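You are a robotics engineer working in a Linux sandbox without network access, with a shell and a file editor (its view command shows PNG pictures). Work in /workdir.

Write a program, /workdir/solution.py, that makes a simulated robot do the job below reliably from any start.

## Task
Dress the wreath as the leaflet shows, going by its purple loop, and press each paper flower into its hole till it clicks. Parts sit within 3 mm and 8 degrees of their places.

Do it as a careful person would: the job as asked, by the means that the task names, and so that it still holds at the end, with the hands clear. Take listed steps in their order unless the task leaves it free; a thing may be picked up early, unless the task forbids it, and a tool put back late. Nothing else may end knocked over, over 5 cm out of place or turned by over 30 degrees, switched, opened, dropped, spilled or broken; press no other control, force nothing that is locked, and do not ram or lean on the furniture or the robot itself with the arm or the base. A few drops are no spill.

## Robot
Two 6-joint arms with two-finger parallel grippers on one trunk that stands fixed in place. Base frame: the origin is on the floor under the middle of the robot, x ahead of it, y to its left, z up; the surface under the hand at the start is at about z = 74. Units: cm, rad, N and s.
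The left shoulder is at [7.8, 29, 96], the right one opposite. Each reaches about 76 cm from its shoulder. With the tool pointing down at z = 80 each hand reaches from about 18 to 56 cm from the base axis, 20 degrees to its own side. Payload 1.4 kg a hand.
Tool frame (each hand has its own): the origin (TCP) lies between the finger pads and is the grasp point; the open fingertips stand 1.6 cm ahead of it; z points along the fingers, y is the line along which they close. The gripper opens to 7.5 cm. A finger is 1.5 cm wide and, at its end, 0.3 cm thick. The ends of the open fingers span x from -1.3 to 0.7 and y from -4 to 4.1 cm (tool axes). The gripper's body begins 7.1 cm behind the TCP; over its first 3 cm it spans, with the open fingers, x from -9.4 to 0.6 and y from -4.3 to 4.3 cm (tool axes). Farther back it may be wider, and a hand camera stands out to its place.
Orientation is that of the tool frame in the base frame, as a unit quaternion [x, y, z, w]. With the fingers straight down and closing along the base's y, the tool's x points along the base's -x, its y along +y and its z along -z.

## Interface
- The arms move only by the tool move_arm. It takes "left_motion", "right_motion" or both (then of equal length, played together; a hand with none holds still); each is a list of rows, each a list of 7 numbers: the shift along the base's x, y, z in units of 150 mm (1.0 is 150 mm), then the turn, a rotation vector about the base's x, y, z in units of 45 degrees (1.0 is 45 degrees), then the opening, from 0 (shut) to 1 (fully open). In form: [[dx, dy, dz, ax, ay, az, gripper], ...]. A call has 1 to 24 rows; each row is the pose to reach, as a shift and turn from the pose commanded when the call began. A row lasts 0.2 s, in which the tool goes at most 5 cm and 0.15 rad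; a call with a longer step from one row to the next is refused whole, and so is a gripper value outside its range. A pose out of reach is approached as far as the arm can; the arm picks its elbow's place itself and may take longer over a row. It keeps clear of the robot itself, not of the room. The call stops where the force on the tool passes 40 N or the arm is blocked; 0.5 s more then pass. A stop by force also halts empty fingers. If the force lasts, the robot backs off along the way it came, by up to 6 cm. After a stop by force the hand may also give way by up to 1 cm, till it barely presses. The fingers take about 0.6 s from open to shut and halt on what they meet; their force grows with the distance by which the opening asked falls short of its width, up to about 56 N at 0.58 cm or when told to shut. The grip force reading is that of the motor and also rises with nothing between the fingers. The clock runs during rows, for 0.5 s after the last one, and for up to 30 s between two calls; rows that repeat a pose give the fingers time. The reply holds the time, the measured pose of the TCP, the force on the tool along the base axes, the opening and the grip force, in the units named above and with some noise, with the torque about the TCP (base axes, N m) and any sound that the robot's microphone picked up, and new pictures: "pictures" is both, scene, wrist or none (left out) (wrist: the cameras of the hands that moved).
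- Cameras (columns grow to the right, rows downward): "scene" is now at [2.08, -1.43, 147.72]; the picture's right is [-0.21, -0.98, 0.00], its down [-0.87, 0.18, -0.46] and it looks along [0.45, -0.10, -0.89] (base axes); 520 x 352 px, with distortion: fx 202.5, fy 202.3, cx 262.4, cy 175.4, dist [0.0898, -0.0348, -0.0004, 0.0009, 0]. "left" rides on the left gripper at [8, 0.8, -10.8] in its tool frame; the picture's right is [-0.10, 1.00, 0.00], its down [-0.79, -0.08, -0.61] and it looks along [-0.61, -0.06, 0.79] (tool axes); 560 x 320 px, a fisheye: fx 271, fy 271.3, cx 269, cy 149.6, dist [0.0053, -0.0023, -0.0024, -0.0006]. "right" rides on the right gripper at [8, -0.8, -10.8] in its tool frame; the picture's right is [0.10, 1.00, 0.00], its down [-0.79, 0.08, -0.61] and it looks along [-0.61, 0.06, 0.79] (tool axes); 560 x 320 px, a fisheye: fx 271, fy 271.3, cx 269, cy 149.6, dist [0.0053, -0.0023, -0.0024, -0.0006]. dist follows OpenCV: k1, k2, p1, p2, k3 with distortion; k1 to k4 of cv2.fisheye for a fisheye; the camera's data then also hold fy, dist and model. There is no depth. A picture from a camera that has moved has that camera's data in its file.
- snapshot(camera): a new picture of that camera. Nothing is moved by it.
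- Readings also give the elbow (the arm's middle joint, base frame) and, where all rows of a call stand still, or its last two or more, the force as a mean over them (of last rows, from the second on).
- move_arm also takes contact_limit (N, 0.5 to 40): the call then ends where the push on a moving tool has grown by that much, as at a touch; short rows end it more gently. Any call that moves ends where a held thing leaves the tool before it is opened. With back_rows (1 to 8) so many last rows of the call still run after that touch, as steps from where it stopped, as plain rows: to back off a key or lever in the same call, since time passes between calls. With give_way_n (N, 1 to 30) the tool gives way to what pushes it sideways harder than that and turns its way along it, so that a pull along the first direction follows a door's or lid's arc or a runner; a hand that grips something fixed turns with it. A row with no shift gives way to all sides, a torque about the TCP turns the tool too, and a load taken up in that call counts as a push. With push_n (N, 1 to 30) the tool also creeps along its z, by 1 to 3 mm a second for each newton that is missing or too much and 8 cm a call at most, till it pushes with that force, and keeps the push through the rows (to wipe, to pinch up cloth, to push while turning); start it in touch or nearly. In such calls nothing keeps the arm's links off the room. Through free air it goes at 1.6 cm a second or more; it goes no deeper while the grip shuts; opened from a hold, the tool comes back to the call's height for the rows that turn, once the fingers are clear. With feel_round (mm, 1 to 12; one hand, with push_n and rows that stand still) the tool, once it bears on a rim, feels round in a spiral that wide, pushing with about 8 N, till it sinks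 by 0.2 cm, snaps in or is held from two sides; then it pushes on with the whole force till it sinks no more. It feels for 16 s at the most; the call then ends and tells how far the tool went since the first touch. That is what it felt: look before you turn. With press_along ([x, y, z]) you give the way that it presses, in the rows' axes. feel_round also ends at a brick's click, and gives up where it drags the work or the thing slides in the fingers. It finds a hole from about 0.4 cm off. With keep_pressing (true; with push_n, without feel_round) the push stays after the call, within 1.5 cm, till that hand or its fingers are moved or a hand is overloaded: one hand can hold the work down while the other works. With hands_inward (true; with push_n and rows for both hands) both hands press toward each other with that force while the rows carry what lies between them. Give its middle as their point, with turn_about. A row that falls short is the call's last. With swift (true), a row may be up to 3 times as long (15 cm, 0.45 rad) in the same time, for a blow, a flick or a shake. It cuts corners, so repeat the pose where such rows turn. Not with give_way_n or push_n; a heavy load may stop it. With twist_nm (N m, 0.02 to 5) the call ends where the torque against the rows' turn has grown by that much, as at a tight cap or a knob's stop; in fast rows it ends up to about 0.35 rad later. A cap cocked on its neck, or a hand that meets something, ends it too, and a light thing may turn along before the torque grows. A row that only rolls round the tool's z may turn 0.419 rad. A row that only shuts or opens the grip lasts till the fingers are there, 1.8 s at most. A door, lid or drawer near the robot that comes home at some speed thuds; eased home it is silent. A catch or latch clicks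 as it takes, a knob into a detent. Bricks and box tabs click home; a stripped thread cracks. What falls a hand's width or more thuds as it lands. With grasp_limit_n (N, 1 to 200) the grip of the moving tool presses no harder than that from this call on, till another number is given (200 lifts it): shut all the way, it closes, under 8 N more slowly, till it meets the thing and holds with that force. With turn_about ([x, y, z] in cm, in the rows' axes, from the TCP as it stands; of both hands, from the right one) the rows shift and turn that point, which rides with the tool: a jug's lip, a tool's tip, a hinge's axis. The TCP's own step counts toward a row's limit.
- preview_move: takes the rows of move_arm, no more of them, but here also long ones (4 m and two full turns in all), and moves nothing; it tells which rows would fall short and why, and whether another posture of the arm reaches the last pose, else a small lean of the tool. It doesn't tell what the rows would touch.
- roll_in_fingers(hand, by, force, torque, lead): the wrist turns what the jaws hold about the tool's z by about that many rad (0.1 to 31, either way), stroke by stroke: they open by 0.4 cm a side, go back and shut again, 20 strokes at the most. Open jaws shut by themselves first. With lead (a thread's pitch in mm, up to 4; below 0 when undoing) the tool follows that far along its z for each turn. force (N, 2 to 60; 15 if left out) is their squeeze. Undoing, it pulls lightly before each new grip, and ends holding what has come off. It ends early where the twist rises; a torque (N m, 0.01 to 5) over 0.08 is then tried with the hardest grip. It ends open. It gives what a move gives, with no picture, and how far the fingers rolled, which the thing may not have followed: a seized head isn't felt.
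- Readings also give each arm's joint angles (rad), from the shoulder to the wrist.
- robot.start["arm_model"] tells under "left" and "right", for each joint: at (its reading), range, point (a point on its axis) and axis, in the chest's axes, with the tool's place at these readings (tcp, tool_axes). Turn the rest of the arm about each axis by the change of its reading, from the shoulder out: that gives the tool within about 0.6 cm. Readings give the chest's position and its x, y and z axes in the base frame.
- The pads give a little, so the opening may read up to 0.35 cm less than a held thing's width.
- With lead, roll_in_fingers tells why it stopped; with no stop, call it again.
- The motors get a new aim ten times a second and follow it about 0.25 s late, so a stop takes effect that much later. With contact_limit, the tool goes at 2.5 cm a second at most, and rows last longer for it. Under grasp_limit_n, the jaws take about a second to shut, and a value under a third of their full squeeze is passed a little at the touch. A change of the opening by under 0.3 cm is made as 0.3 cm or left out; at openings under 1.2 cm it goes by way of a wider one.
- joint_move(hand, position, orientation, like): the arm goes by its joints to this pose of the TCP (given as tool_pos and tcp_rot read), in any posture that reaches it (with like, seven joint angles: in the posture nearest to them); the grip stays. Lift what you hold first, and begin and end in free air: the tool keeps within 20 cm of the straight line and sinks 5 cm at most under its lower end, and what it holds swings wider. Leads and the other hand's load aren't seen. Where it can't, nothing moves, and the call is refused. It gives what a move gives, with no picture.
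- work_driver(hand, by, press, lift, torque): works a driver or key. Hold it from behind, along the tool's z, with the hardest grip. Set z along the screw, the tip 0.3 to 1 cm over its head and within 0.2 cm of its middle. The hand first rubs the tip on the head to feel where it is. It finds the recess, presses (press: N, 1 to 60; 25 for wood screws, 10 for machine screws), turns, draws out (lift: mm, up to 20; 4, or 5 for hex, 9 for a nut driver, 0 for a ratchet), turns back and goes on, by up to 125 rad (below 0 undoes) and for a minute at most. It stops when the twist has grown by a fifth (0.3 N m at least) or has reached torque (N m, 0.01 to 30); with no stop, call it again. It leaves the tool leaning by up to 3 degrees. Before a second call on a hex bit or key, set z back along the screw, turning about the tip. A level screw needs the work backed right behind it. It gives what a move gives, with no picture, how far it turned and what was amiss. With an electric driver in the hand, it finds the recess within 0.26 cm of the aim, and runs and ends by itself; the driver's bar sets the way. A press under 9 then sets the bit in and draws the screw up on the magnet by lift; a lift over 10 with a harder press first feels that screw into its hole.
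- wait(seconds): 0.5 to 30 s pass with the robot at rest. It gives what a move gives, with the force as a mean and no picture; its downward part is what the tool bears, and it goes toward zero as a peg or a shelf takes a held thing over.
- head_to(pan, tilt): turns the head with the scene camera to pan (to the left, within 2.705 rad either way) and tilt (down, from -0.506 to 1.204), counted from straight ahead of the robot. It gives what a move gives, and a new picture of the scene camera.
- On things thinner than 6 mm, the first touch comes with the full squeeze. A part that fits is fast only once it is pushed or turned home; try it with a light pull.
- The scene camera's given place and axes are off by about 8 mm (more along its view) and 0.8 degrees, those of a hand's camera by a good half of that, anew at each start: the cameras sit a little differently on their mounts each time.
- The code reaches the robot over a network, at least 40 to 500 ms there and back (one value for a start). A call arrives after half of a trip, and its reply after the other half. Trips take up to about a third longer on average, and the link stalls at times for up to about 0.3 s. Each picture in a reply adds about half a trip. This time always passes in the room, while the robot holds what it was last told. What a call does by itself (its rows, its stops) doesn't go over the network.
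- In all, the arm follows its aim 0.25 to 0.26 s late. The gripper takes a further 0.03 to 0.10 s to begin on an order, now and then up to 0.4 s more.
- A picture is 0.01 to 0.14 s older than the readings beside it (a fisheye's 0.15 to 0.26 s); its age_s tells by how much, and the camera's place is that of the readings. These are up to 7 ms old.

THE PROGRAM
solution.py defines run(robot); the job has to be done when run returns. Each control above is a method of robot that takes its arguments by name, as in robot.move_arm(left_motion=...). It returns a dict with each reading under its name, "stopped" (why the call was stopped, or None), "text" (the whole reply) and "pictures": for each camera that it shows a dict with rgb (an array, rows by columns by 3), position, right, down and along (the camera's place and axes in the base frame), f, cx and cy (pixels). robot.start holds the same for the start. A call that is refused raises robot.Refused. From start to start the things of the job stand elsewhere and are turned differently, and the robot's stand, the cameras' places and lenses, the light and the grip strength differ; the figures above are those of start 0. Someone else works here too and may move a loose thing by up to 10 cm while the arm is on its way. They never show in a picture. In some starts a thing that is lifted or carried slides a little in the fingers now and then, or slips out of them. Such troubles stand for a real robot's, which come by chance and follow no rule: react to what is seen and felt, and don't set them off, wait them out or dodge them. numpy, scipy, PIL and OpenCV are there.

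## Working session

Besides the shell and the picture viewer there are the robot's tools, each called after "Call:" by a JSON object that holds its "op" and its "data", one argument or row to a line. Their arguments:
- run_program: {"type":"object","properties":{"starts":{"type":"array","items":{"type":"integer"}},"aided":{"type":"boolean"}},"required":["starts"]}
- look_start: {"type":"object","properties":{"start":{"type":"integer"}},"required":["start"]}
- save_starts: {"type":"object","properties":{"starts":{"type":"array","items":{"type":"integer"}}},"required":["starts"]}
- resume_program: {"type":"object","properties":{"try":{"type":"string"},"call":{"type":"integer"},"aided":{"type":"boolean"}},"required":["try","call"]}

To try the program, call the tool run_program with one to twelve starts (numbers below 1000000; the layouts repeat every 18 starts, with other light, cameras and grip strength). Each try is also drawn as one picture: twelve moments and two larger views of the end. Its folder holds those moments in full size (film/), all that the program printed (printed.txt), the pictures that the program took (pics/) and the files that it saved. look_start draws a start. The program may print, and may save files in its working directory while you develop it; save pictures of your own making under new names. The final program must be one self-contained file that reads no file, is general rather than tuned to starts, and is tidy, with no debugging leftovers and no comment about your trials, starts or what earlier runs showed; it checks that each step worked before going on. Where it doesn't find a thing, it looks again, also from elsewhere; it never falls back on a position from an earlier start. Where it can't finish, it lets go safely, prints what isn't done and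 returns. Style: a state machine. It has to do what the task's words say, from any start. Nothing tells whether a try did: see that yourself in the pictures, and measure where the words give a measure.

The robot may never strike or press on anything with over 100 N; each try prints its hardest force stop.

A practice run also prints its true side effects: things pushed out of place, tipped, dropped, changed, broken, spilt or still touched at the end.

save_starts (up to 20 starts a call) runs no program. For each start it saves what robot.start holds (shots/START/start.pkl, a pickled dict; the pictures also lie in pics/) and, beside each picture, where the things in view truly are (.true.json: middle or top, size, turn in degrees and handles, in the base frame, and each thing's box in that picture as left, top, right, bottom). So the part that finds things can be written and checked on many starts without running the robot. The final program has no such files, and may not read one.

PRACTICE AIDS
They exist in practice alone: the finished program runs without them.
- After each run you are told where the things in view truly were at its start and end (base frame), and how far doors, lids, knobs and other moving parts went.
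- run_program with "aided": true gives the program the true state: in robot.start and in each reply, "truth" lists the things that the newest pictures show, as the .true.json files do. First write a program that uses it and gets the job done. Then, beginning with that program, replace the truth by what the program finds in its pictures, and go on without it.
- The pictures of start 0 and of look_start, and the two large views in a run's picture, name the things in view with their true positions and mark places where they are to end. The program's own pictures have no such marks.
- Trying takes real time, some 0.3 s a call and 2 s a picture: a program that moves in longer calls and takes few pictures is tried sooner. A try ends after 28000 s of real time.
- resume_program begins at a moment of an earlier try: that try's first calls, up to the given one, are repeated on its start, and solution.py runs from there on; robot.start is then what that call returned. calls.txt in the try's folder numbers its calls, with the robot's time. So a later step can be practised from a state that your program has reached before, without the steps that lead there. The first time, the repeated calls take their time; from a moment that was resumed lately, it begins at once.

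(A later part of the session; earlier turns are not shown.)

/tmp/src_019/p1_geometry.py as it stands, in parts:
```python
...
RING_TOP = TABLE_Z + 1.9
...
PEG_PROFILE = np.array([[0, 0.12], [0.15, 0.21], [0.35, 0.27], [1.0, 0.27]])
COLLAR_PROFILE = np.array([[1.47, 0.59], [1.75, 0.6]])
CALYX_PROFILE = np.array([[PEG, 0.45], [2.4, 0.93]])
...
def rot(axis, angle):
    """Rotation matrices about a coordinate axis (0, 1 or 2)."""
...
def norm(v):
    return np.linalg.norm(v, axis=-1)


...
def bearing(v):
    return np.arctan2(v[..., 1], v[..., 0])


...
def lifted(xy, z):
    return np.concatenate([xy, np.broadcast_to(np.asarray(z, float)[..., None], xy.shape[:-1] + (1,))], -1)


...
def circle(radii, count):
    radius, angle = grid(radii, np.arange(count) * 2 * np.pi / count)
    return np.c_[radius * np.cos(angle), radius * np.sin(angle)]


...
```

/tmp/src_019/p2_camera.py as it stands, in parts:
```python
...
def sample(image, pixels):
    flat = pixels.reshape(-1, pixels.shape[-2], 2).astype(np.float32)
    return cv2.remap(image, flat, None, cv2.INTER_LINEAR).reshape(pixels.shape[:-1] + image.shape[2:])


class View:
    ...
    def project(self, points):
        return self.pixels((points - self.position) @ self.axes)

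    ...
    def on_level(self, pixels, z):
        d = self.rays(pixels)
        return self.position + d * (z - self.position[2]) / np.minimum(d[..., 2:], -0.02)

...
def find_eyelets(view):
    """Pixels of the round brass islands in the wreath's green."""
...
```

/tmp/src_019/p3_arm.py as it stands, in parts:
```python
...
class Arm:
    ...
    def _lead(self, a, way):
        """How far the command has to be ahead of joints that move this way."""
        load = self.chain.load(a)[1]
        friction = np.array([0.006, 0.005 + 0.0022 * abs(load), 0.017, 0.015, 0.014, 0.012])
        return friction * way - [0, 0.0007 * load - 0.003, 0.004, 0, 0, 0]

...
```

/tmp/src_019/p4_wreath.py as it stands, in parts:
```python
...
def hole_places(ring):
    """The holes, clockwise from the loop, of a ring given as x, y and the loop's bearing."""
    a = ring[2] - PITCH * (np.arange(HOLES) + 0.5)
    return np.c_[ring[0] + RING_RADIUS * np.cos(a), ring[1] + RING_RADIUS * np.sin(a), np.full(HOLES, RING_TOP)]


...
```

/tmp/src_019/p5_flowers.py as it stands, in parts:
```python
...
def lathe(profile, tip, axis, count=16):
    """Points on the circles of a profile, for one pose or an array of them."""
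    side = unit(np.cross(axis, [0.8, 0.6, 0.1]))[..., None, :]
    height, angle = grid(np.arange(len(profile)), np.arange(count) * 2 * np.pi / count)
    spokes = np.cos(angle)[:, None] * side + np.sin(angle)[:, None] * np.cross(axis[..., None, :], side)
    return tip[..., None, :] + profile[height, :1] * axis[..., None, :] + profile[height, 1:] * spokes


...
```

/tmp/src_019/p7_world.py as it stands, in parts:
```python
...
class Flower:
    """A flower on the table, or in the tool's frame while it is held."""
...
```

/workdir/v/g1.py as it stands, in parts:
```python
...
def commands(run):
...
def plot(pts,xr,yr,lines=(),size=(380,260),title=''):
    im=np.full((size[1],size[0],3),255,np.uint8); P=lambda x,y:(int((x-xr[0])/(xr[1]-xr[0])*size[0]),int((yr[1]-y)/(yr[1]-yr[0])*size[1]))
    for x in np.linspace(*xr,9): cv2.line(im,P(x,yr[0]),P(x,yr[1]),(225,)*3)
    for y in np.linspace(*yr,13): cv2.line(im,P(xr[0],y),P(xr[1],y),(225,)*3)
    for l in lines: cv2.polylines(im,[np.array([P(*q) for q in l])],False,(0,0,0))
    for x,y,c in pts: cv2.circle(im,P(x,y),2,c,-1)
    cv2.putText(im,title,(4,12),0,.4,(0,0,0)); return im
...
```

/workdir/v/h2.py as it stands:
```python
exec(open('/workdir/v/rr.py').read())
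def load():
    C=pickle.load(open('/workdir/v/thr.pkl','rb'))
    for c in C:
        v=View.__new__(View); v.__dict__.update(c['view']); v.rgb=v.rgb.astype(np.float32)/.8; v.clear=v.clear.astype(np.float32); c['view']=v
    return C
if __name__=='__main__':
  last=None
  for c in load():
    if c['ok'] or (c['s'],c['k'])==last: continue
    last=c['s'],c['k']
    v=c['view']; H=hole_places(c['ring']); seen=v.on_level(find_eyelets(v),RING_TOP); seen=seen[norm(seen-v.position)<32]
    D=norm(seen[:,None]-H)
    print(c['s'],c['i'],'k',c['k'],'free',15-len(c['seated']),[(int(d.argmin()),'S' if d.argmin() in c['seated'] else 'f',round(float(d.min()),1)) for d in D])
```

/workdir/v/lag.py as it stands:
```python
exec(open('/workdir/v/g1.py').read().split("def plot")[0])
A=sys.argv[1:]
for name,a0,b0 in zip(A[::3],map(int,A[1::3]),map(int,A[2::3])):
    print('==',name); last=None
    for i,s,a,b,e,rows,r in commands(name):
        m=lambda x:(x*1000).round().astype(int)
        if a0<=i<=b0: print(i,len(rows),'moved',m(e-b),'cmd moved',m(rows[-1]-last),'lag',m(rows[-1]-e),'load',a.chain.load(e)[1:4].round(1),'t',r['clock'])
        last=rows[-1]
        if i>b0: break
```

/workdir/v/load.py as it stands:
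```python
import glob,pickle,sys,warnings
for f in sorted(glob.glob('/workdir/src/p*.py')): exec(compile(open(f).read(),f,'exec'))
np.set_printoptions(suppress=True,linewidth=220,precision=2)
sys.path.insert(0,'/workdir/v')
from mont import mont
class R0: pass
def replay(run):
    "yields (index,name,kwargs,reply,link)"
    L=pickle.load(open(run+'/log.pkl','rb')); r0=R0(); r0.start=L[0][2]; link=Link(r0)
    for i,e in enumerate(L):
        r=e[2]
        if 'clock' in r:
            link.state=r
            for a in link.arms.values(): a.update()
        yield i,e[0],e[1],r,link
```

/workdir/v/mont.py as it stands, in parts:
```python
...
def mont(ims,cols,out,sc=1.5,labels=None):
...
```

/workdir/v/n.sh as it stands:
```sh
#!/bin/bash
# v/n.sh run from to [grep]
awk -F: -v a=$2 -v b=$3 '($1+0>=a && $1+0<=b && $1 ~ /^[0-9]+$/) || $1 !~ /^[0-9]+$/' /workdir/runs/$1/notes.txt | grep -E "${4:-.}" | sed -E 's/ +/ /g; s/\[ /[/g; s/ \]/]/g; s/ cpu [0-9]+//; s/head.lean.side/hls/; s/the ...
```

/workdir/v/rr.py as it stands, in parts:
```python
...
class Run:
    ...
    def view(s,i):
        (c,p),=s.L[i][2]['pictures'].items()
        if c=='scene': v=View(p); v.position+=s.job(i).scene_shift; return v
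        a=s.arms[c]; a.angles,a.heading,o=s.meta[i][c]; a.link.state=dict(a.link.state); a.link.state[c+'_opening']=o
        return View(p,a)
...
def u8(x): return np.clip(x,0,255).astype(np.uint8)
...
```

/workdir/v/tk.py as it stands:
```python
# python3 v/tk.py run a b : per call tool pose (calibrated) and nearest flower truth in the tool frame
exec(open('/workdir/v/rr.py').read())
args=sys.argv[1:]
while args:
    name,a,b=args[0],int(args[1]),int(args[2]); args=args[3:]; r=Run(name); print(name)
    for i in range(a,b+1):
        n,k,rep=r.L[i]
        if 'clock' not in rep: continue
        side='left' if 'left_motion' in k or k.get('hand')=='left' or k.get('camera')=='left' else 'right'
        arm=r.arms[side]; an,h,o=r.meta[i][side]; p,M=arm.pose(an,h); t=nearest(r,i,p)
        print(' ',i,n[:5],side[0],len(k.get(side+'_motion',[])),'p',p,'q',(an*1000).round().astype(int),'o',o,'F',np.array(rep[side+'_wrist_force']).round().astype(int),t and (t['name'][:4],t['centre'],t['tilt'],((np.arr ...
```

```bash
cd /workdir; F='TAKE|grasp|reach|!!|CARRY|hold|SURVEY|APPRO'; W=170 v/n.sh 019_start19 66 80 "$F"; python3 v/tk.py 019_start19 68 76;  W=170 v/n.sh 019_start32 53 64 "$F"; python3 v/tk.py 019_start32 54 61; W=170 v/n.sh 019_start27 194 204 "$F"; python3 v/tk.py 019_start27 195 201; W=170 v/n.sh 019_start20 130 139 "$F"; python3 v/tk.py 019_start20 131 137
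```

```text
67: grasp left cost 4.19 hls [-98, 32, -7] [5.24 0.24 0.74] slant 32 skew -7 gap 0.26 2
67: grasp right cost 5.81 hls [110, 32, 13] [4.99 -0.05 0.78] slant 32 skew 13 gap 0.2 20
67: TAKE clock 159.6 left yellow [20.6 -23.1 77.] t0 az-180 tries 0.5 hole None
69: grasp left cost 3.65 hls [-97, 32, -6] [6.04 -0.15 0.92] slant 32 skew -6 gap 0.21 0
74: reach [0.36 -0.26 0.45] [0.44 -0.29 0.4] [0.39 -0.19 0.21] [0.47 -0.25 0.26]
77: SURVEY clock 186.3 left yellow [20.6 -22.5 77.6] ? tries 1.5 hole None
019_start19
  68 move_ l 20 p [ 21.11 -21.42  85.07] q [-1194   902   840   985   302   360] o 5.18 F [ 2 -6  1] ('chry', [20.9, -23.0, 76.2], 0, array([3.5, 0.9, 8.3]))
  70 move_ l 3 p [ 21.11 -20.29  84.29] q [-1187   885   893   977   285   356] o 6.01 F [  4 -12  -1] ('chry', [20.9, -23.0, 76.2], 0, array([1.9, 1. , 8.3]))
  71 move_ l 12 p [ 21.16 -22.14  78.92] q [-1206  1023   858   858   269   333] o 6.01 F [-4 11  3] ('chry', [20.9, -23.0, 76.2], 0, array([0.7, 0.1, 2.8]))
  72 move_ l 4 p [ 21.18 -22.23  78.92] q [-1206  1019   867   844   272   335] o 6.01 F [ 4 -8  3] ('chry', [20.9, -23.0, 76.2], 0, array([0.8, 0.1, 2.7]))
  73 move_ l 5 p [ 21.05 -22.28  78.74] q [-1208  1016   882   825   272   328] o 5.98 F [ 2 -2  8] ('chry', [20.9, -23.0, 76.2], 0, array([0.7, 0.2, 2.5]))
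  74 move_ l 4 p [ 21.11 -22.33  78.82] q [-1206  1016   879   826   272   330] o 6.01 F [0 0 1] ('chry', [20.9, -23.0, 76.2], 0, array([0.8, 0.1, 2.6]))
  75 move_ l 7 p [ 20.59 -22.12  78.99] q [-1208  1012   879   844   297   328] o 0.0 F [-1  1  0] ('chry', [19.4, -27.5, 76.3], 145, array([-3.2, -0.2,  5.3]))
  76 move_ l 3 p [ 20.57 -22.06  78.94] q [-1206  1012   881   844   299   328] o 1.12 F [ 2 -4 -1] ('chry', [19.4, -27.5, 76.3], 145, array([-3.2, -0.2,  5.2]))
53: grasp left cost 6.06 hls [-174, 39, 13] [6.49 0.17 0.97] slant 39 skew 13 gap 1.08 18
53: grasp right cost 6.58 hls [102, 37, 11] [5.39 0.28 0.93] slant 37 skew 11 gap 0.46 3
53: TAKE clock 119.6 right yellow [20. -20.8 76.7] t0 az0 tries 0.25 hole None
55: grasp right cost 6.88 hls [103, 38, 11] [5.37 0.39 0.82] slant 38 skew 11 gap 0.35 3
58: reach [-0.13 -0.05 0.14] [-0.1 0.01 0.19]
61: SURVEY clock 145.5 right yellow [19.9 -20.8 76.8] ? tries 1.25 hole None
019_start32
  54 move_ r 17 p [ 21.52 -23.25  83.46] q [  -28    33  2247  1184  -660 -1794] o 5.4 F [ 4 -2  0] ('chry', [20.4, -21.6, 76.2], 0, array([ 2.9, -0.6,  6.9]))
  56 move_ r 2 p [ 21.4  -23.23  83.28] q [  -30    42  2251  1182  -660 -1815] o 5.4 F [1 0 4] ('chry', [20.4, -21.6, 76.2], 0, array([ 2.9, -0.7,  6.7]))
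  57 move_ r 13 p [ 20.53 -21.32  77.36] q [   77   220  2392   786  -691 -1689] o 5.4 F [ 1 -3  3] ('chry', [20.4, -21.6, 76.2], 0, array([ 0.9, -0. ,  0.8]))
  58 move_ r 4 p [ 20.6  -21.32  77.41] q [   77   218  2390   788  -691 -1689] o 5.4 F [ 0 -1 -1] ('chry', [20.4, -21.6, 76.2], 0, array([0.9, 0. , 0.8]))
  59 move_ r 7 p [ 20.57 -21.19  77.47] q [   73   218  2390   790  -700 -1691] o 0.0 F [-3  1  1] ('chry', [21.4, -26.5, 76.2], 180, array([ 5. ,  0.1, -2.2]))
  60 move_ r 3 p [ 20.66 -21.18  77.49] q [   73   218  2388   790  -700 -1691] o 1.09 F [-2  0  0] ('chry', [21.4, -26.5, 76.2], 180, array([ 5.1,  0.2, -2.2]))
  61 move_ r 8 p [ 20.69 -21.17  84.59] q [   77   -56  2270  1182  -700 -1688] o 1.09 F [ 0  1 -4] ('chry', [21.4, -26.5, 76.2], 180, array([ 9.3, -1.1,  3.3]))
194: grasp left cost 95.68 hls [-55, 60, -9] [7.12 -0.11 1.] slant 60 skew -9 gap -2.48 44
194: grasp right cost 1.77 hls [13, 32, -1] [7.39 0. 0.58] slant 32 skew -1 gap 1.52 0
194: TAKE clock 404.0 right yellow [45.5 -54.4 76.7] t0 az0 tries 0.25 hole 4
196: grasp right cost 1.76 hls [23, 32, 1] [7.5 -0. 0.61] slant 32 skew 1 gap 1.59 18
199: reach [-0.22 0.14 0.19] [0.04 0.11 0.2]
202: SURVEY clock 427.1 right yellow [45.6 -54.4 76.8] ? tries 1.25 hole 4
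019_start27
  195 move_ r 7 p [ 43.65 -54.79  83.47] q [-670  593 1437  739 -447 -768] o 7.5 F [-6  6  1] ('chry', [45.8, -54.1, 76.2], 0, array([2. , 0.3, 7.3]))
  197 move_ r 5 p [ 43.98 -55.16  83.47] q [-689  672 1292  917 -524 -972] o 7.5 F [-6  7  0] ('chry', [41.7, -56.1, 75.5], 51, array([ 6.3, -0. ,  5.4]))
  198 move_ r 13 p [ 45.14 -54.73  77.35] q [-661  806 1326  744 -515 -946] o 7.5 F [ 0 -2  3] ('chry', [41.7, -56.1, 75.5], 51, array([ 4.1,  0.1, -0.4]))
  199 move_ r 4 p [ 45.32 -54.62  77.5 ] q [-661  805 1324  744 -531 -948] o 7.5 F [ 2 -2 -1] ('chry', [41.7, -56.1, 75.5], 51, array([ 4.4,  0. , -0.4]))
  200 move_ r 7 p [ 45.35 -54.57  77.51] q [-661  805 1324  744 -534 -946] o 0.0 F [ 0  0 -1] ('chry', [41.7, -56.1, 75.5], 51, array([ 4.4,  0. , -0.5]))
  201 move_ r 3 p [ 45.33 -54.6   77.51] q [-663  805 1324  744 -534 -946] o 1.09 F [ 0  1 -1] ('chry', [41.7, -56.1, 75.5], 51, array([ 4.4,  0. , -0.4]))
130: grasp left cost 8.83 hls [-14, -14, 2] [6.94 -0.28 0.89] slant -77 skew 15 gap 0.33 6
130: grasp right cost 7.4 hls [147, 34, -4] [6.87 -0.22 0.77] slant 97 skew 0 gap 0.44 0
130: TAKE clock 301.9 left red [24.1 22.2 75.7] t63 az150 tries 0.25 hole 1
132: grasp left cost 10.77 hls [-15, -13, 7] [6.94 0.06 1.25] slant -77 skew 17 gap 0.12 3
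134: reach [-0.06 0.13 0.03]
137: SURVEY clock 325.9 left red [24.2 22.2 75.8] ? tries 1.25 hole 1
019_start20
  131 move_ l 17 p [25.17 22.04 82.87] q [-360  356 1886 1160   19  -84] o 6.91 F [ 5 -3 -1] ('rose', [25.2, 21.8, 75.2], 63, array([-2. , -0.5,  7.4]))
  133 move_ l 3 p [25.12 21.16 83.22] q [-438  351 1872 1175  -49 -168] o 6.91 F [-1  1 -3] ('rose', [25.2, 21.8, 75.2], 63, array([-1.7, -0.3,  7.9]))
  134 move_ l 13 p [24.3  21.82 76.99] q [-428  504 1980  924  -59 -175] o 6.91 F [ 0 -3  4] ('rose', [25.2, 21.8, 75.2], 63, array([-1.3, -0. ,  1.6]))
  135 move_ l 7 p [23.49 23.03 77.43] q [-422  508 1984  971  -98 -176] o 0.0 F [-1  2  6] ('rose', [26.8, 22.4, 75.2], 64, array([-3.8, -0.1,  1.2]))
  136 move_ l 3 p [23.53 22.86 77.37] q [-421  508 1984  966  -85 -176] o 1.12 F [0 0 5] ('rose', [26.9, 22.4, 75.2], 65, array([-3.9,  0.1,  1.2]))
  137 move_ l 8 p [23.69 22.77 84.38] q [-422  309 1902 1238  -85 -176] o 1.12 F [-1  1 -4] ('rose', [26.9, 22.4, 75.2], 64, array([-5.5, -1. ,  7.9]))
```

```bash
cd /workdir; F='TAKE|grasp|reach|!!|CARRY|hold|SURVEY|APPRO'; W=190 v/n.sh 019_start35 48 62 "$F"; python3 v/tk.py 019_start35 50 58;  W=190 v/n.sh 019_start35 430 443 "$F"; python3 v/tk.py 019_start35 432 440; W=170 v/n.sh 019_start35 893 904 "$F"; python3 v/tk.py 019_start35 895 901; W=190 v/n.sh 019_start35 276 310
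```

```text
48: grasp left cost 7.63 hls [-82, 46, 4] [7.19 -0.25 0.69] slant 109 skew -4 gap 0.48 18
48: grasp right cost 2.27 hls [-90, -23, 4] [6.63 0.04 0.83] slant 40 skew 3 gap 0.35 9
48: TAKE clock 121.0 right red [25.5 -32.6 75.8] t63 az-88 tries 0.25 hole None
50: grasp right cost 2.13 hls [-89, -24, 4] [7.5 -0.04 0.93] slant 39 skew 2 gap 0.32 40
53: reach [0.23 0.03 0.01] [0.18 0. 0.05]
55: CARRY clock 149.2 right red [25.3 -32.7 75.8] t63 az-88 tries 0.25 hole None
56: hold waist [0.18 -0. 0.99] slant 39 skew 3 tip [2.45 -0.16 3.78] -> waist [0.32 -0.01 1.2] slant 39 skew 5 tip [2.57 -0.35 3.99] o 3.03 tilt 63 [25.6 -31.4 82.1] truth rose [25.7, -31.8,
56: APPROACH clock 149.2 right red [25.3 -32.7 75.8] t63 az-88 tries 0.25 hole 3
60: SURVEY clock 162.7 right red [25.3 -32.7 75.8] t63 az-88 tries 0.25 hole 3
019_start35
  51 move_ r 2 p [ 25.33 -34.67  82.67] q [-747  244 2137  961 -377  672] o 7.5 F [-2  5  1] ('rose', [25.7, -31.8, 75.2], 63, array([-0.4, -0.1,  8. ]))
  52 move_ r 12 p [ 25.3  -33.28  76.53] q [-703  454 2233  643 -395  707] o 7.5 F [-1 -2  5] ('rose', [25.7, -31.8, 75.2], 63, array([0.8, 0.3, 1.8]))
  53 move_ r 4 p [ 25.33 -33.25  76.6 ] q [-703  452 2233  645 -398  705] o 7.5 F [-1  0  0] ('rose', [25.7, -31.8, 75.2], 63, array([0.7, 0.3, 1.9]))
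  54 move_ r 7 p [ 25.52 -33.35  76.74] q [-707  452 2224  654 -403  703] o 5.76 F [ 0 -1  3] ('rose', [25.7, -31.8, 75.2], 63, array([0.8, 0.1, 2.1]))
  55 move_ r 8 p [ 25.59 -33.34  83.66] q [-705  187 2160  977 -405  709] o 3.03 F [ 0  1 -3] ('rose', [25.7, -31.8, 75.2], 63, array([-2.1, -0.6,  8.3]))
  57 move_ r 23 p [ 42.81 -24.17  86.11] q [  24  129 2032  322 -381 -391] o 0.0 F [-6 -1  0] ('peon', [35.6, -33.7, 76.5], 0, array([14.1, -6. ,  0.3]))
431: grasp left cost 14.95 hls [26, 43, -11] [6.24 -0.05 0.99] slant 49 skew 51 gap 0.1 0
431: grasp right cost 15.3 hls [20, 45, -8] [6.76 -0.02 0.84] slant 42 skew 55 gap 0.13 0
431: TAKE clock 1113.9 left red [61.8 6.2 75.6] t63 az112 tries 0.25 hole 12
434: grasp left cost 14.81 hls [22, 43, -6] [7.2 0.08 0.94] slant 42 skew 57 gap 0.34 0
437: reach [-0.15 0.14 0.19] [0.07 0.16 0.24]
438: !! move_arm stopped in row 1 (left hand): the held thing left the tool;  []
441: SURVEY clock 1144.7 left red [61.3 5.8 75.6] ? tries 1.25 hole 12
019_start35
  432 move_ l 13 p [57.32 11.78 86.63] q [-414  750 1078  692 -237   21] o 6.21 F [-9  6  0] ('rose', [54.6, 6.2, 75.2], 63, array([ 6.4, -7.9,  8.1]))
  433 move_ l 12 p [58.8   5.57 82.14] q [-541  949  933  669 -602 -963] o 6.21 F [-10   7   1] ('rose', [62.8, 5.7, 75.2], 63, array([ 2.1, -0.2,  7.7]))
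  435 move_ l 4 p [58.73  4.83 82.44] q [-560  998  814  771 -619 -890] o 7.2 F [-10   7   0] ('rose', [62.8, 5.7, 75.2], 63, array([1.9, 0.1, 8.1]))
  436 move_ l 13 p [60.59  5.31 76.33] q [-532 1168  732  676 -607 -855] o 7.2 F [-12   6   2] ('rose', [62.8, 5.7, 75.2], 63, array([-0.8, -0.4,  2.3]))
  437 move_ l 4 p [60.71  5.35 76.52] q [-534 1168  727  678 -619 -855] o 7.2 F [-8  5  0] ('rose', [62.8, 5.7, 75.2], 63, array([-0.6, -0.3,  2.4]))
  438 move_ l 7 p [60.85  5.36 76.74] q [-536 1166  725  676 -626 -855] o 0.0 F [1 1 0] ('rose', [66.3, 6.7, 75.2], 64, array([-2.9, -0.7,  5. ]))
  439 joint l 0 p [60.85  5.36 76.74] q [-536 1166  725  676 -626 -855] o 0.0 F [ 0  0 -1] ('rose', [66.3, 6.7, 75.2], 64, array([-2.9, -0.7,  5. ]))
  440 move_ l 3 p [60.83  5.33 76.74] q [-538 1166  725  676 -626 -855] o 1.11 F [0 0 0] ('rose', [66.3, 6.7, 75.2], 64, array([-2.9, -0.7,  5. ]))
893: grasp left cost 73.54 hls [-37, 60, -23] [6.88 -0.18 0.75] slant 93 skew 19 gap -0.68 0
893: grasp right cost 4.08 hls [23, -14, -3] [7.5 -0.02 0.72] slant 38 skew -9 gap 0.57 1
893: TAKE clock 2302.0 right yellow [47.5 -40.3 77.9] t52 az13 tries 1.5 hole 5
895: grasp right cost 4.23 hls [24, -14, -2] [6.86 -0.05 0.76] slant 38 skew -10 gap 0.66 1
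900: reach [0.28 0.09 -0.57] [0.49 0.25 -0.08] [0.12 0.09 -0.1] [0.32 0.44 1.14]
902: SURVEY clock 2326.8 right yellow [47.6 -40.4 77.9] ? tries 2.5 hole 5
019_start35
  896 move_ r 3 p [ 49.83 -39.9   84.13] q [-134 1136  441 1666  127 -593] o 6.9 F [11 -1 -2] ('chry', [47.5, -40.6, 77.6], 52, array([1. , 0.7, 6.9]))
  897 move_ r 12 p [ 47.95 -40.26  78.02] q [-147 1162  654 1484  127 -609] o 6.9 F [7 0 2] ('chry', [47.5, -40.6, 77.6], 52, array([ 0.4, -0.1,  0.6]))
  898 move_ r 4 p [ 48.3  -40.26  78.45] q [-143 1145  661 1472  127 -609] o 6.9 F [12 -1 -2] ('chry', [47.5, -40.6, 77.6], 52, array([0.6, 0. , 1. ]))
  899 move_ r 4 p [ 47.9  -40.26  78.52] q [-147 1119  709 1448  127 -611] o 6.9 F [12 -1 -2] ('chry', [47.5, -40.6, 77.6], 52, array([ 0.3, -0.1,  1. ]))
  900 move_ r 4 p [ 48.47 -40.34  79.69] q [-147 1127  645 1498  127 -609] o 6.9 F [-12   1   1] ('chry', [47.5, -40.6, 77.6], 52, array([0.5, 0.2, 2.3]))
  901 move_ r 3 p [ 48.48 -40.34  79.7 ] q [-147 1133  634 1507  127 -609] o 7.5 F [-10   2   1] ('chry', [47.5, -40.6, 77.6], 52, array([0.5, 0.2, 2.3]))
 [82.5 37.88 1.57 6.88 5.5 84.]
 [85.21 -56.3 0.88 3.73 7.36 84.]]
277: CARRY clock 715.5 left red [32.2 31. 75.7] t63 az-5 tries 0.25 hole 2
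278: peg [-9.5 9.2 -6. 4.5] 0.21 None None t57
278: hold waist [-0.13 0. 0.58] slant 32 skew -10 tip [1.73 0.63 3.61] -> waist [-0.19 -0.01 0.79] slant 32 skew -10 tip [1.7 0.59 3.8] o 4.29 tilt 63 [31. 31.2 82.] truth peony [37.0, 32.0,
278: APPROACH clock 715.5 left red [32.2 31. 75.7] t63 az-5 tries 0.25 hole 9
280: peg [1.3 0.3 0.5 1.] 0.05 None None t117
280: hold waist [-0.19 -0.01 0.79] slant 32 skew -10 tip [1.7 0.59 3.8] -> waist [-0.39 -0. 0.92] slant 32 skew -11 tip [1.48 0.67 3.92] o 4.29 tilt 1 [35. -5. 83.7] truth peony [37.6, -6.6,
280: THREAD clock 722.7 left red [32.2 31. 75.7] t63 az-5 tries 0.25 hole 9
282: eyelets [-0. 0.04 0.] ring [41.54 -13.45 -0.03] moved [-0.37 -0.45 -0.03] true [42.5 -13. 0.]
282: peg [-3.1 2.6 -3.5 -2.5] 0.18 None None t117
284: eyelets [0.09 -0.02 0.] ring [41.23 -13.23 -0.04] moved [-0.31 0.22 -0.01] true [42.5 -13. 0.]
284: peg [-0.1 -1.6 2. 1.] 0.37 waist [-0.58 0.09 1.06] slant 38 skew -12 tip [1.58 0.85 3.84] tilt 5 t118
286: eyelets [0.05 0.06 0.] ring [41.31 -13.54 -0.03] moved [0.08 -0.31 0.] true [42.5 -13. 0.]
286: peg [-3.4 2.4 -2. -2.] 0.38 waist [-0.5 0.1 1.12] slant 30 skew -9 tip [1.28 0.65 4.2] tilt 8 t123
288: eyelets [0.07 0.04 0.] ring [41.28 -13.51 -0.03] moved [-0.03 0.03 0.] true [42.5 -13. 0.]
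288: peg [4.4 -3. 1. 2.] 0.28 waist [-0.58 0.01 1.06] slant 40 skew -14 tip [1.66 0.91 3.73] tilt 11 t116
290: eyelets [-0.03 0.04 0.] ring [41.55 -13.5 -0.04] moved [0.28 0. -0.] true [42.5 -13. 0.]
290: peg [-7.8 1.9 -2.5 -2.] 0.3 waist [-0.52 0.11 1.1] slant 33 skew -5 tip [1.41 0.45 4.12] tilt 11 t124
292: eyelets [0.04 0.03 0.] ring [41.42 -13.48 -0.03] moved [-0.13 0.03 0.01] true [42.5 -13. 0.]
292: peg [2. -4.4 -1. -4.] 0.28 waist [-0.39 0.03 1.17] slant 36 skew -9 tip [1.72 0.59 4.03] tilt 5 t118
294: eyelets [0.06 -0.01 0.] ring [41.37 -13.36 -0.04] moved [-0.05 0.11 -0.01] true [42.5 -13. 0.]
294: peg [1.1 1.1 0.5 -0.5] 0.4 waist [-0.36 0.03 1.19] slant 34 skew -10 tip [1.6 0.65 4.14] tilt 3 t121
298: contact IN spot [-2.38 -0.18] believed [-0.65 -0.28 -1.11] level -0.09 true z 4.9 t118
299: PRESS clock 756.8 left red [32.2 31. 75.7] t63 az-5 tries 0.25 hole 9
300: threaded False [-0.65 0.62 -1.74] tilt 4 waist [-0.39 -0. 1.4] slant 36 skew -12 tip [1.66 0.73 4.27] true z 4.4 t118
301: CARRY clock 760.5 left red [32.2 31. 75.7] t63 az-5 tries 0.25 hole 9
302: peg [2.7 -2.5 0.5 3.5] 0.17 None None t118
302: hold waist [-0.39 -0. 1.4] slant 36 skew -12 tip [1.66 0.73 4.27] -> waist [-0.79 -0.01 1.31] slant 35 skew -13 tip [1.23 0.79 4.19] o 4.26 tilt 4 [34. -4.8 82.2] truth peony [36.3, -5.
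302: APPROACH clock 760.5 left red [32.2 31. 75.7] t63 az-5 tries 0.25 hole 14
304: peg [2.3 6.6 2. 1.5] 0.1 None None t121
304: hold waist [-0.79 -0.01 1.31] slant 35 skew -13 tip [1.23 0.79 4.19] -> waist [-0.91 -0. 1.49] slant 36 skew -12 tip [1.14 0.77 4.35] o 4.26 tilt 0 [52.3 -11.7 83.9] truth peony [54.9, 
304: THREAD clock 767.9 left red [32.2 31. 75.7] t63 az-5 tries 0.25 hole 14
306: eyelets [-0.06 0.07 0.] ring [40.97 -13.07 -0.03] moved [-0.4 0.3 0.01] true [42.5 -13. 0.]
306: peg [-3.9 2.1 1. -0.5] 0.26 waist [-0.9 0.14 1.51] slant 30 skew -6 tip [0.9 0.52 4.6] tilt 8 t121
307: LAY_DOWN clock 775.5 left red [32.2 31. 75.7] t63 az-5 tries 0.25 hole 14
307: lay 0.83 [40.92 13.7 78.1] tilt 63 az -132
```

```bash
cd /workdir; cat > v/h3.py <<'EOF'
exec(open('/workdir/v/h2.py').read().split("if __name")[0])
def locate_eyelet(view, hole, tip, axis, reach=1.8):
    r, g, _ = cv2.split(view.rgb)
    green = np.clip(10 * (g - r) / (g + r + 10), 0, 1)
    peg = np.zeros_like(green)
    for profile in (PEG_PROFILE + [-0.05, 0.06], np.vstack([PEG_PROFILE[2:] + [0, 0.06], COLLAR_PROFILE]), CALYX_PROFILE):
        cv2.fillConvexPoly(peg, cv2.convexHull(view.project(lathe(profile, tip, axis)).round().astype(np.int32)), 1)
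    spots = np.dstack(np.meshgrid(*[np.arange(-reach - 1, reach + 1.01, 0.04)] * 2))
    pixels = view.project(hole + lifted(spots, 0))
    green, peg = sample(green, pixels), sample(peg, pixels)
    def at(image, shift):
        return cv2.warpAffine(image, np.array([[1, 0, -shift[0] / .04], [0, 1, -shift[1] / .04]]), image.shape)
    core = np.minimum(cv2.GaussianBlur(1-green,(0,0),5),1)
    fit = np.mean([(at(green*(1-peg), RO * d) + at(green*(1-peg), (RO+.1) * d))/2 * (at((1 - green)*(1-peg), RI * d)+at((1 - green)*(1-peg), (RI-.1) * d))/2 for d in circle([1], 24)], 0) * core
    fit *= norm(spots) < reach
    best = np.argmax(fit - 0.03 * norm(spots)**2)
    m=spots.reshape(-1, 2)[best]
    second=(fit*(norm(spots-m)>.8)).max()
    return hole + lifted(m, 0), fit.ravel()[best], second
RO,RI=float(sys.argv[1]),float(sys.argv[2])
if __name__=='__main__':
  out=[];ims=[];lab=[];last=None
  for c in load():
    v=c['view']; H=hole_places(c['ring']); col,w,ax=c['held']; f=Flower(col,w,ax)
    m,s,s2=locate_eyelet(v,H[c['k']],f.tip,f.axis)
    seen=v.on_level(find_eyelets(v),RING_TOP); d=seen-m; d=d[norm(d).argmin()] if len(d) else np.full(3,9.)
    F=rot(2,bearing(m-v.position))
    out.append((s,s2,*(d@F)[:2],norm(m-H[c['k']]),c,m))
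  A=np.array([o[:5] for o in out]); ok=norm(A[:,2:4])<.5
  print('score',np.percentile(A[:,0],[0,1,5,25,50]),'second',np.percentile(A[:,1],[50,95,99,100]),'n',len(A),ok.sum(),'diff mean',A[ok,2:4].mean(0),'sd',A[ok,2:4].std(0),'off',np.percentile(A[:,4],[50,90,99,100]))
  out.sort(key=lambda o:o[0]); done=set()
  for o in out:
    c,m=o[5:]; v=c['view']
    if (c['s'],c['k']) in done: continue
    done.add((c['s'],c['k']))
    x,y=v.project(m).round().astype(int)-35; z=3
    im=cv2.warpAffine(u8(v.rgb[...,::-1]*1.15),np.array([[z,0,-x*z+1],[0,z,-y*z+1.]]),(210,210),flags=cv2.INTER_CUBIC)
    q=((v.project(m+lifted(circle([.65],24),0))-[x,y])*z+1).round().astype(np.int32); cv2.polylines(im,[q],True,(255,255,0),1)
    ims.append(im); lab.append(f"{c['s']}/{c['i']} {o[0]:.2f} {o[1]:.2f} {o[4]:.1f}")
    if len(ims)==28: break
  mont(ims,7,'/workdir/v/a.png',1,lab)
EOF
python3 v/h3.py 0.7 0.58
```

```text
score [0.   0.24 0.46 0.65 0.74] second [0.16 0.3  0.35 0.36] n 438 280 diff mean [-0.01  0.  ] sd [0.03 0.01] off [0.33 0.74 1.25 1.49]
```

View /workdir/v/a.png

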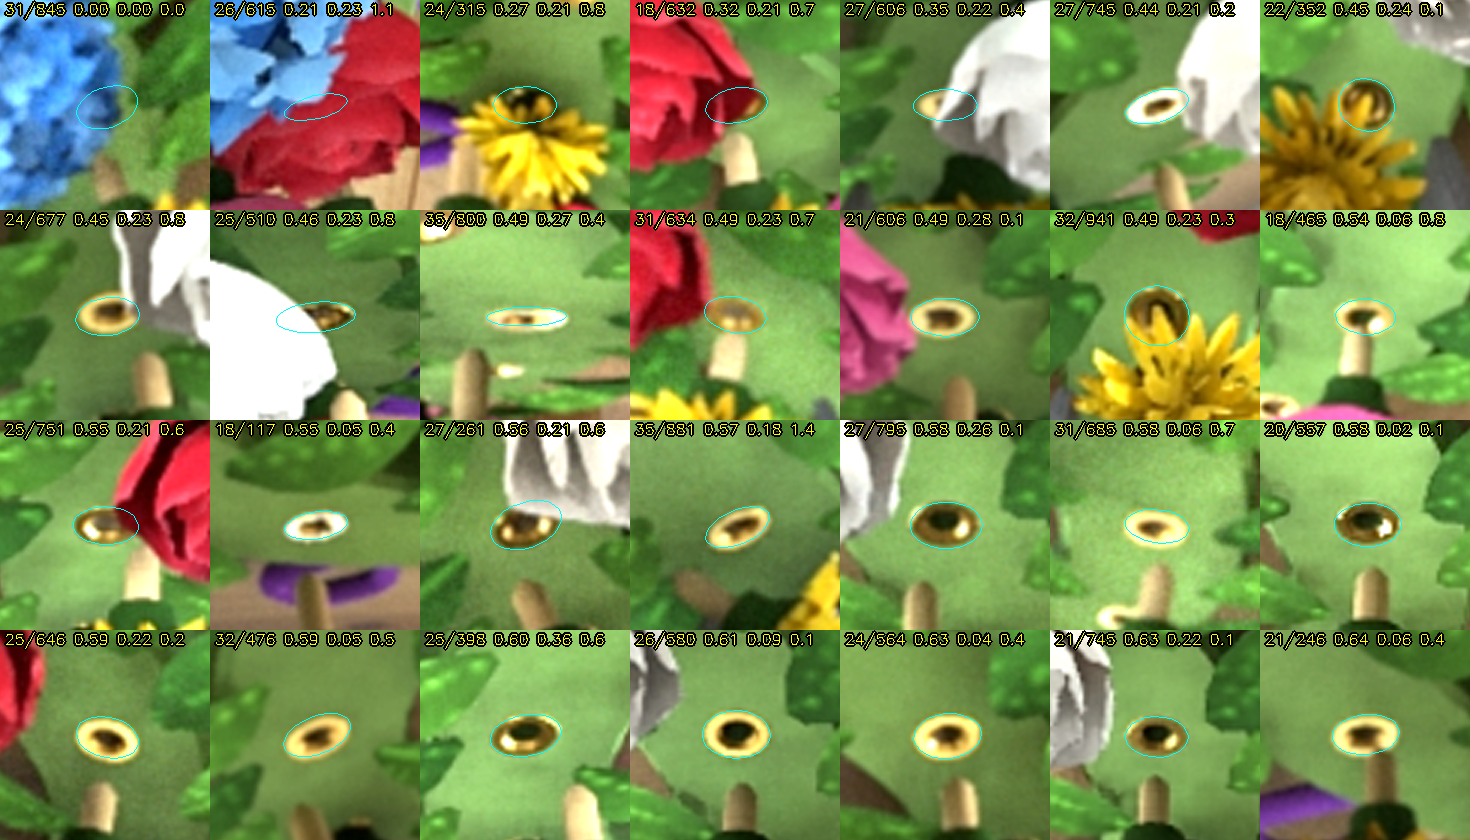

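```bash
cd /workdir; F='THREAD|contact|peg|eyelets|land|!!'; W=175 v/n.sh 019_start24 285 325 "$F"; echo; W=175 v/n.sh 019_start18 272 304 "$F"; echo; W=175 v/n.sh 019_start21 216 266 "$F"
```

```text
286: THREAD clock 642.2 right pink [64.4 -19.3 77.4] t0 az0 tries 0.25 hole 1
288: eyelets [-0. -0.06 0.] ring [50.49 1.54 0.03] moved [0.22 -0.22 0.] true [50.6 1.97 0.03]
288: peg [-1.6 1.2 -0.5 -0.5] 0.48 waist [0.2 -0.01 0.95] slant 35 skew 2 tip [2.21 -0.15 3.81] tilt 3] t1
293: contact out spot [-0.35 -0.3] believed [-0.04 0.03 -0.29] level -0.15 true z 0.0] t1
295: contact out spot [-0.34 -0.3] believed [0.02 -0. -0.34] level -0.15 true z 0.0] t1
297: contact out spot [-0.26 -0.35] believed [0.19 -0.02 -0.32] level -0.15 true z 0.0] t1
300: eyelets [-0.07 -0.01 0.] ring [50.24 1.91 0.02] moved [-0.25 0.37 -0.] true [50.6 1.97 0.03]
300: peg [1. -0.5 0.5 -0.5] 0.55 waist [0.22 -0.02 0.95] slant 36 skew 1 tip [2.25 -0.09 3.8] tilt 1] t4
310: land 6 [0.3 1.4]
312: contact out spot [0.64 -1.29] believed [0.81 -1.68 -0.19] level -0.34 true z 0.0] t2
315: eyelets None ring [50.24 1.91 0.02] moved [0. 0. 0.] true [50.6 1.97 0.03]
315: peg [0.1 -3.2 0. 0.] 0.52 waist [0.2 -0.02 0.94] slant 43 skew 2 tip [2.57 -0.13 3.51] tilt 7] t3
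319: peg [-0.3 1.8 -0.5 1.] 0.28 None None t22
321: THREAD clock 695.9 right pink [64.4 -19.3 77.4] t0 az0 tries 0.25 hole 1
323: eyelets [-0.05 -0.13 0.] ring [50.34 2.03 0.02] moved [-0.08 0.29 0.] true [50.6 1.97 0.03]
323: peg [0.7 0.3 0.5 0.] 0.59 waist [0.17 0.02 0.97] slant 37 skew 2 tip [2.27 -0.07 3.77] tilt 1] t2

273: THREAD clock 585.8 left red [33.2 18.8 78.3] t0 az-180 tries 0.25 hole 14
275: eyelets [-0.09 -0.01 0.] ring [38.21 -12.22 0.03] moved [0.34 0.04 0.] true [38.1 -11.93 0.03]
275: peg [0.7 1.3 -1.5 0.] 0.66 waist [-0.09 -0.1 0.82] slant 36 skew 1 tip [2.01 -0.18 3.74] tilt 3] t2
285: contact out spot [0.29 0.27] believed [0.08 -0.13 -0.16] level -0.4 true z -0.05] t2
287: contact out spot [0.33 0.28] believed [0.12 -0.11 -0.17] level -0.4 true z -0.05] t2
289: contact out spot [0.36 0.33] believed [0.21 -0.06 -0.15] level -0.4 true z -0.05] t2
292: eyelets [-0.17 0.21 0.] ring [37.8 -12.35 0.03] moved [-0.41 -0.13 0.] true [38.1 -11.93 0.03]
292: peg [0.3 -1.1 -3.5 -2.] 0.65 waist [-0.01 -0.25 0.85] slant 35 skew -1 tip [2.05 -0.15 3.81] tilt 3] t3
298: contact out spot [-0.28 -0.19] believed [-0.07 -0.01 -0.36] level -0.26 true z -0.05] t4
300: contact out spot [-0.32 -0.03] believed [0.38 0.17 -0.6] level -0.26 true z -0.25] t6
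302: contact IN spot [-1.7 -0.03] believed [0.45 0.18 -1.5] level -0.26 true z -1.15] t5

217: eyelets [-0.01 -0.01 0.] ring [42.21 6.75 -0.02] moved [-0.51 -0.02 -0.] true [42.7 7.1 0.]
217: peg [-2.8 0.5 -1. -0.5] 0.63 waist [0.13 0.02 1.11] slant 35 skew 0 tip [1.66 0.01 3.33] tilt 3] t3
220: contact out spot [-0.29 -0.01] believed [0.04 -0.01 -0.09] level -0.13 true z -0.0] t2
222: contact out spot [-0.25 0.] believed [0.16 -0.09 -0.03] level -0.13 true z -0.0] t2
224: contact out spot [-0.27 -0.04] believed [0.07 -0.04 -0.18] level -0.13 true z -0.0] t2
227: eyelets [0.06 -0.07 0.] ring [42.43 7. -0.01] moved [0.22 0.25 0.01] true [42.7 7.1 0.]
227: peg [-0.7 1.3 -0.5 0.] 0.6 waist [0.13 0.02 1.11] slant 32 skew 1 tip [1.55 -0.04 3.4] tilt 3] t0
234: land 7 [-7.7 -1.5]
241: land 7 [-6.1 1.5]
243: contact out spot [0.31 -0.92] believed [0.14 -0.94 0.06] level -0.34 true z -0.0] t1
246: eyelets [0.05 -0.02 0.] ring [42.59 7.33 -0.01] moved [0.16 0.33 -0.] true [42.7 7.1 0.]
246: peg [0.3 -0. 0. -0.5] 0.62 waist [0.15 0.01 1.12] slant 31 skew 1 tip [1.54 -0.03 3.43] tilt 2] t4
255: contact out spot [0.44 -0.78] believed [0.14 -1.04 -0.12] level -0.25 true z -0.0] t3
258: eyelets [0.06 -0.09 0.] ring [42.7 7.04 -0.] moved [0.11 -0.29 0.01] true [42.7 7.1 0.]
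258: peg [-0.3 0. 0. 0.5] 0.57 waist [0.13 0.02 1.11] slant 32 skew 1 tip [1.55 -0.04 3.4] tilt 1] t5
261: contact out spot [-0.23 0.03] believed [-0.07 0.06 -0.36] level -0.08 true z -0.2] t5
263: contact out spot [-0.36 -0.01] believed [-0.06 -0.02 -0.56] level -0.08 true z -0.4] t5
265: contact IN spot [-1.39 0.03] believed [-0.03 -0.01 -1.36] level -0.08 true z -1.1] t5
```

```bash
cd /workdir; python3 v/lag.py 019_start24 298 314 019_start21 225 244 | cut -c1-170; python3 v/show.py 4 200 019_start24:300,312,315,323 019_start21:227,243,246,255
```

```text
== 019_start24
298 6 moved [ -2 -16  -1   2   0   0] cmd moved [  -2 -106  -33   41   -1   -7] lag [  2 -46  -3  -2   0   0] load [12.6  5.5  0.8] t 659.4
299 4 moved [   5  114 -257  216   23  -19] cmd moved [   9  178 -266  229   33  -29] lag [  6  17 -12  11  10 -10] load [13.   5.5  0.7] t 660.9
301 6 moved [ -2   7 -33   4 -40   2] cmd moved [ -6 -23   8  -2 -37  10] lag [  2 -13  29   5  13  -2] load [13.1  5.5  0.7] t 663.1
302 6 moved [-1 -9 -2  0  0  0] cmd moved [ -2   7 -33  -3 -13   2] lag [ 1  3 -2  2  0  0] load [13.   5.5  0.7] t 665.0
303 6 moved [  0   2 -19  -7   0   0] cmd moved [-1 -9 -2 -3  0  0] lag [ 0 -8 15  6  0  0] load [13.1  5.6  0.8] t 666.8
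304 6 moved [ 1 -5  2 -4  0  0] cmd moved [  0   2 -19  -1   0   0] lag [-1 -1 -6  8  0  0] load [13.1  5.6  0.8] t 668.7
305 6 moved [ -1  -2 -14  51  -5   0] cmd moved [ 1 -5  2 41 11  0] lag [ 1 -4 10 -2 16  0] load [13.   5.5  0.7] t 670.6
306 6 moved [  0   2 -14  -7   0   0] cmd moved [ -1  -2 -14  -3 -16   0] lag [ 0 -8 10  2  0  0] load [13.1  5.6  0.8] t 672.5
307 6 moved [ -2  -9 -16   4  -2   0] cmd moved [  0   2 -14  -1   0   0] lag [ 2  3 12 -3  2  0] load [13.   5.6  0.8] t 674.3
308 6 moved [  2   2 -24 -11   3   0] cmd moved [ -2  -9 -16  -3  17   0] lag [-2 -8 20  5 16  0] load [13.1  5.6  0.8] t 676.2
309 6 moved [  0 -14 -19   9   0   0] cmd moved [  2   2 -24   2 -16   0] lag [ 0  8 15 -2  0  0] load [13.1  5.6  0.9] t 678.0
310 6 moved [ -2   0 -28  -5   0  -2] cmd moved [  0 -14 -19  -2   0   0] lag [ 2 -6 24  1  0  2] load [13.1  5.7  0.9] t 679.9
311 8 moved [  0 145 -11   3  -3   2] cmd moved [ -2 188 -28  -1   0  -2] lag [ 0 37  7 -3  3 -2] load [13.3  5.5  0.7] t 682.1
313 6 moved [  0 -13 -49  31   0   0] cmd moved [  0 -98 -11   3  -3   2] lag [  0 -48  45 -31   0   0] load [13.3  5.6  0.8] t 684.3
314 5 moved [  19 -155  316 -148   58    7] cmd moved [  25 -151  302 -135   68   25] lag [  6 -44  31 -18  10  18] load [12.9  5.5  0.8] t 686.0
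== 019_start21
225 6 moved [  2 -14  -5   5  -1   2] cmd moved [   2 -103  -28   43   -2   12] lag [ -2 -47   1  -5   1  -2] load [12.1  5.   0.2] t 526.1
226 4 moved [  -2   84 -199  159    0   -7] cmd moved [  -6  167 -229  187   -1  -16] lag [ -6  36 -29  23   0 -11] load [12.4  5.   0.2] t 527.6
228 6 moved [  2   0  -6   3 -19   0] cmd moved [  6 -42  25 -13  -5  11] lag [-2 -6  2  6 14  0] load [12.4  5.   0.2] t 529.7
229 6 moved [  0   0   0 -16   0   0] cmd moved [  2   0  -6  -3 -14   0] lag [ 0 -6 -4 19  0  0] load [12.4  5.   0.2] t 531.5
230 6 moved [ 2 -2 -1  9  0  0] cmd moved [0 0 0 2 0 0] lag [-2 -4 -3 12  0  0] load [12.4  5.   0.2] t 533.4
231 6 moved [  0   0 -11  11   0   0] cmd moved [ 2 -2 -1 -1  0  0] lag [ 0 -6  7  0  0  0] load [12.4  5.   0.2] t 535.2
232 6 moved [  0   0  -2 -20   0   0] cmd moved [  0   0 -11  -3   0   0] lag [ 0 -6 -2 17  0  0] load [12.5  5.   0.2] t 537.0
233 6 moved [ 0 -2 -5 13  0  0] cmd moved [ 0  0 -2  2  0  0] lag [ 0 -4  1  6  0  0] load [12.4  5.   0.2] t 538.8
234 6 moved [ 0  0 -9  0  0  0] cmd moved [ 0 -2 -5 -3  0  0] lag [ 0 -6  5  3  0  0] load [12.5  5.   0.2] t 540.6
235 6 moved [ 0  0 -8 10  0  0] cmd moved [ 0  0 -9 25  0  0] lag [ 0 -6  4 17  0  0] load [12.5  5.   0.2] t 542.5
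236 6 moved [  0  -1 -18  14   0   0] cmd moved [ 0  0 -8  3  0  0] lag [ 0 -5 14  6  0  0] load [12.5  5.   0.2] t 544.3
237 6 moved [  0   0  -7 -12   0   0] cmd moved [  0  -1 -18  -2   0   0] lag [ 0 -6  3 17  0  0] load [12.5  5.1  0.3] t 546.1
238 6 moved [ 0 -2 -8  2  0  0] cmd moved [ 0  0 -7  3  0  0] lag [ 0 -4  4 18  0  0] load [12.5  5.1  0.3] t 547.9
239 6 moved [ 0 -4 -4 19  0  0] cmd moved [ 0 -2 -8  2  0  0] lag [ 0 -2  0  1  0  0] load [12.5  5.1  0.3] t 549.8
240 6 moved [  0   2  -5 -16   0   0] cmd moved [ 0 -4 -4 -3  0  0] lag [ 0 -8  1 14  0  0] load [12.5  5.1  0.3] t 551.6
241 6 moved [ 0 -2 -9  9  0  0] cmd moved [ 0  2 -5  1  0  0] lag [ 0 -4  5  6  0  0] load [12.5  5.1  0.3] t 553.4
242 8 moved [ -2 100 -16   9  -4   0] cmd moved [  0 143  -9  -6   0   0] lag [ 2 39 12 -9  4  0] load [12.6  4.9  0.1] t 555.6
244 6 moved [  0 -11 -24  10   0   0] cmd moved [ -2 -96 -16   9  -4   0] lag [  0 -46  20 -10   0   0] load [12.7  5.   0.2] t 557.6
```

View /workdir/v/a.png

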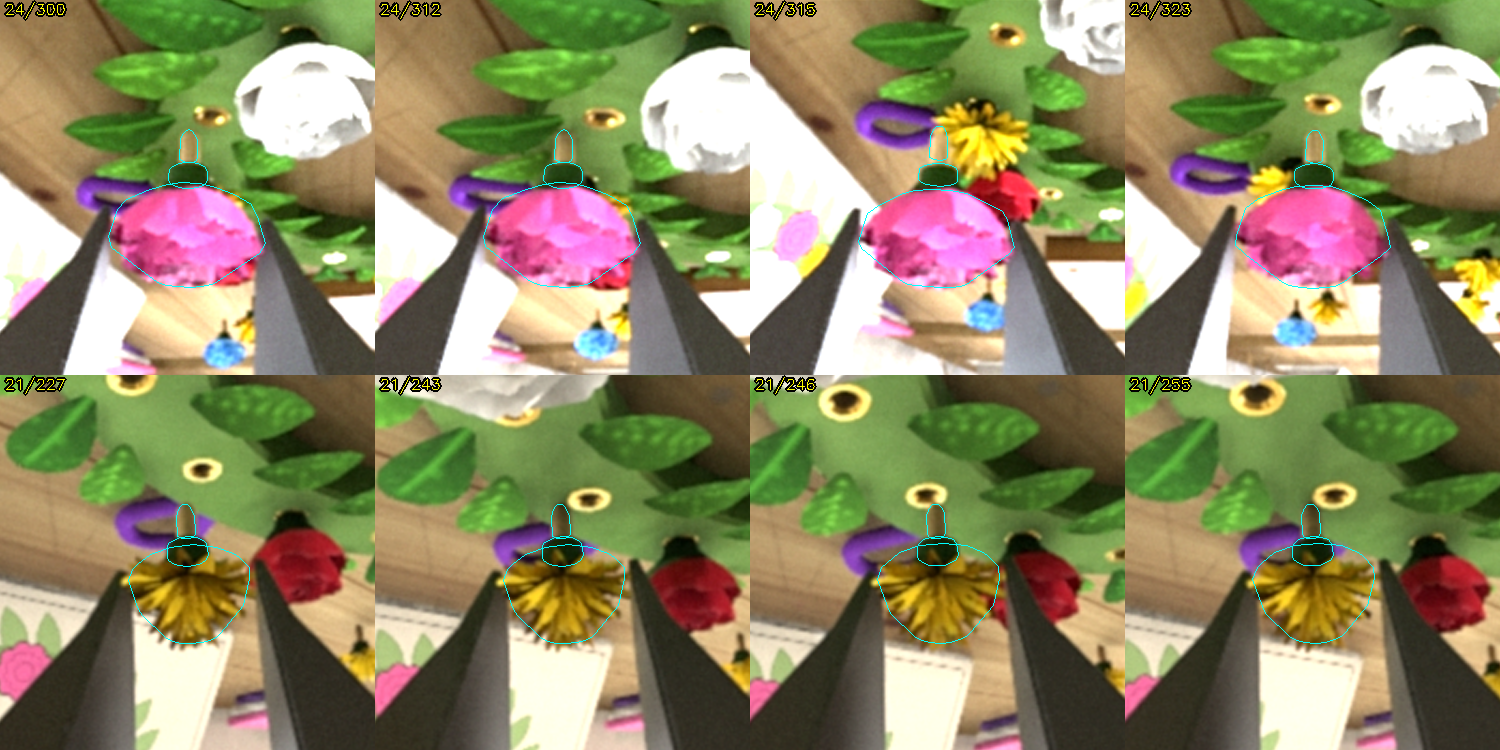

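```bash
cd /workdir; cat > v/h4.py <<'EOF'
exec(open('/workdir/v/g1.py').read().split("if __name")[0])
D=[]
for s0 in (18,20,21,22,24,25,27,35):
    for i,s,a,b,e,rows,r in commands(f'019_start{s0}'):
        if r['stopped'] or len(rows)<4 or np.abs(rows[-1]-rows[-3]).max()>1e-6: continue
        way=np.zeros(6)
        for j in range(6):
            d=np.diff(rows[:,j]); d=d[np.abs(d)>2e-4]
            if len(d) and abs(e[j]-b[j])>.03 and np.sign(d[-1])==np.sign(e[j]-b[j]): way[j]=np.sign(d[-1])
        D.append((s0,s=='left',i,*e,*way,*(1000*(rows[-1]-e-a._lead(e,way)))))
D=np.array(D); pickle.dump(D,open('/workdir/v/h4.pkl','wb')); ims=[]
for s0 in (21,22,24,35):
  for side in (0,1):
    d=D[(D[:,0]==s0)&(D[:,1]==side)&(D[:,11]!=0)]; col=lambda w:(0,0,255) if w>0 else (255,0,0)
    ims.append(plot([(x[5],x[17],col(x[11])) for x in d],(0,2.4),(-60,60),title=f'{s0} {side} vs elbow'))
    ims.append(plot([(x[2],x[17],col(x[11])) for x in d if x[5]<.9],(0,1000),(-60,60),title=f'{s0} {side} vs call, elbow<.9'))
cv2.imwrite('/workdir/v/a.png',np.vstack([np.hstack(ims[i:i+4]) for i in range(0,16,4)]))
EOF
python3 v/h4.py
```

```text
(no output)
```

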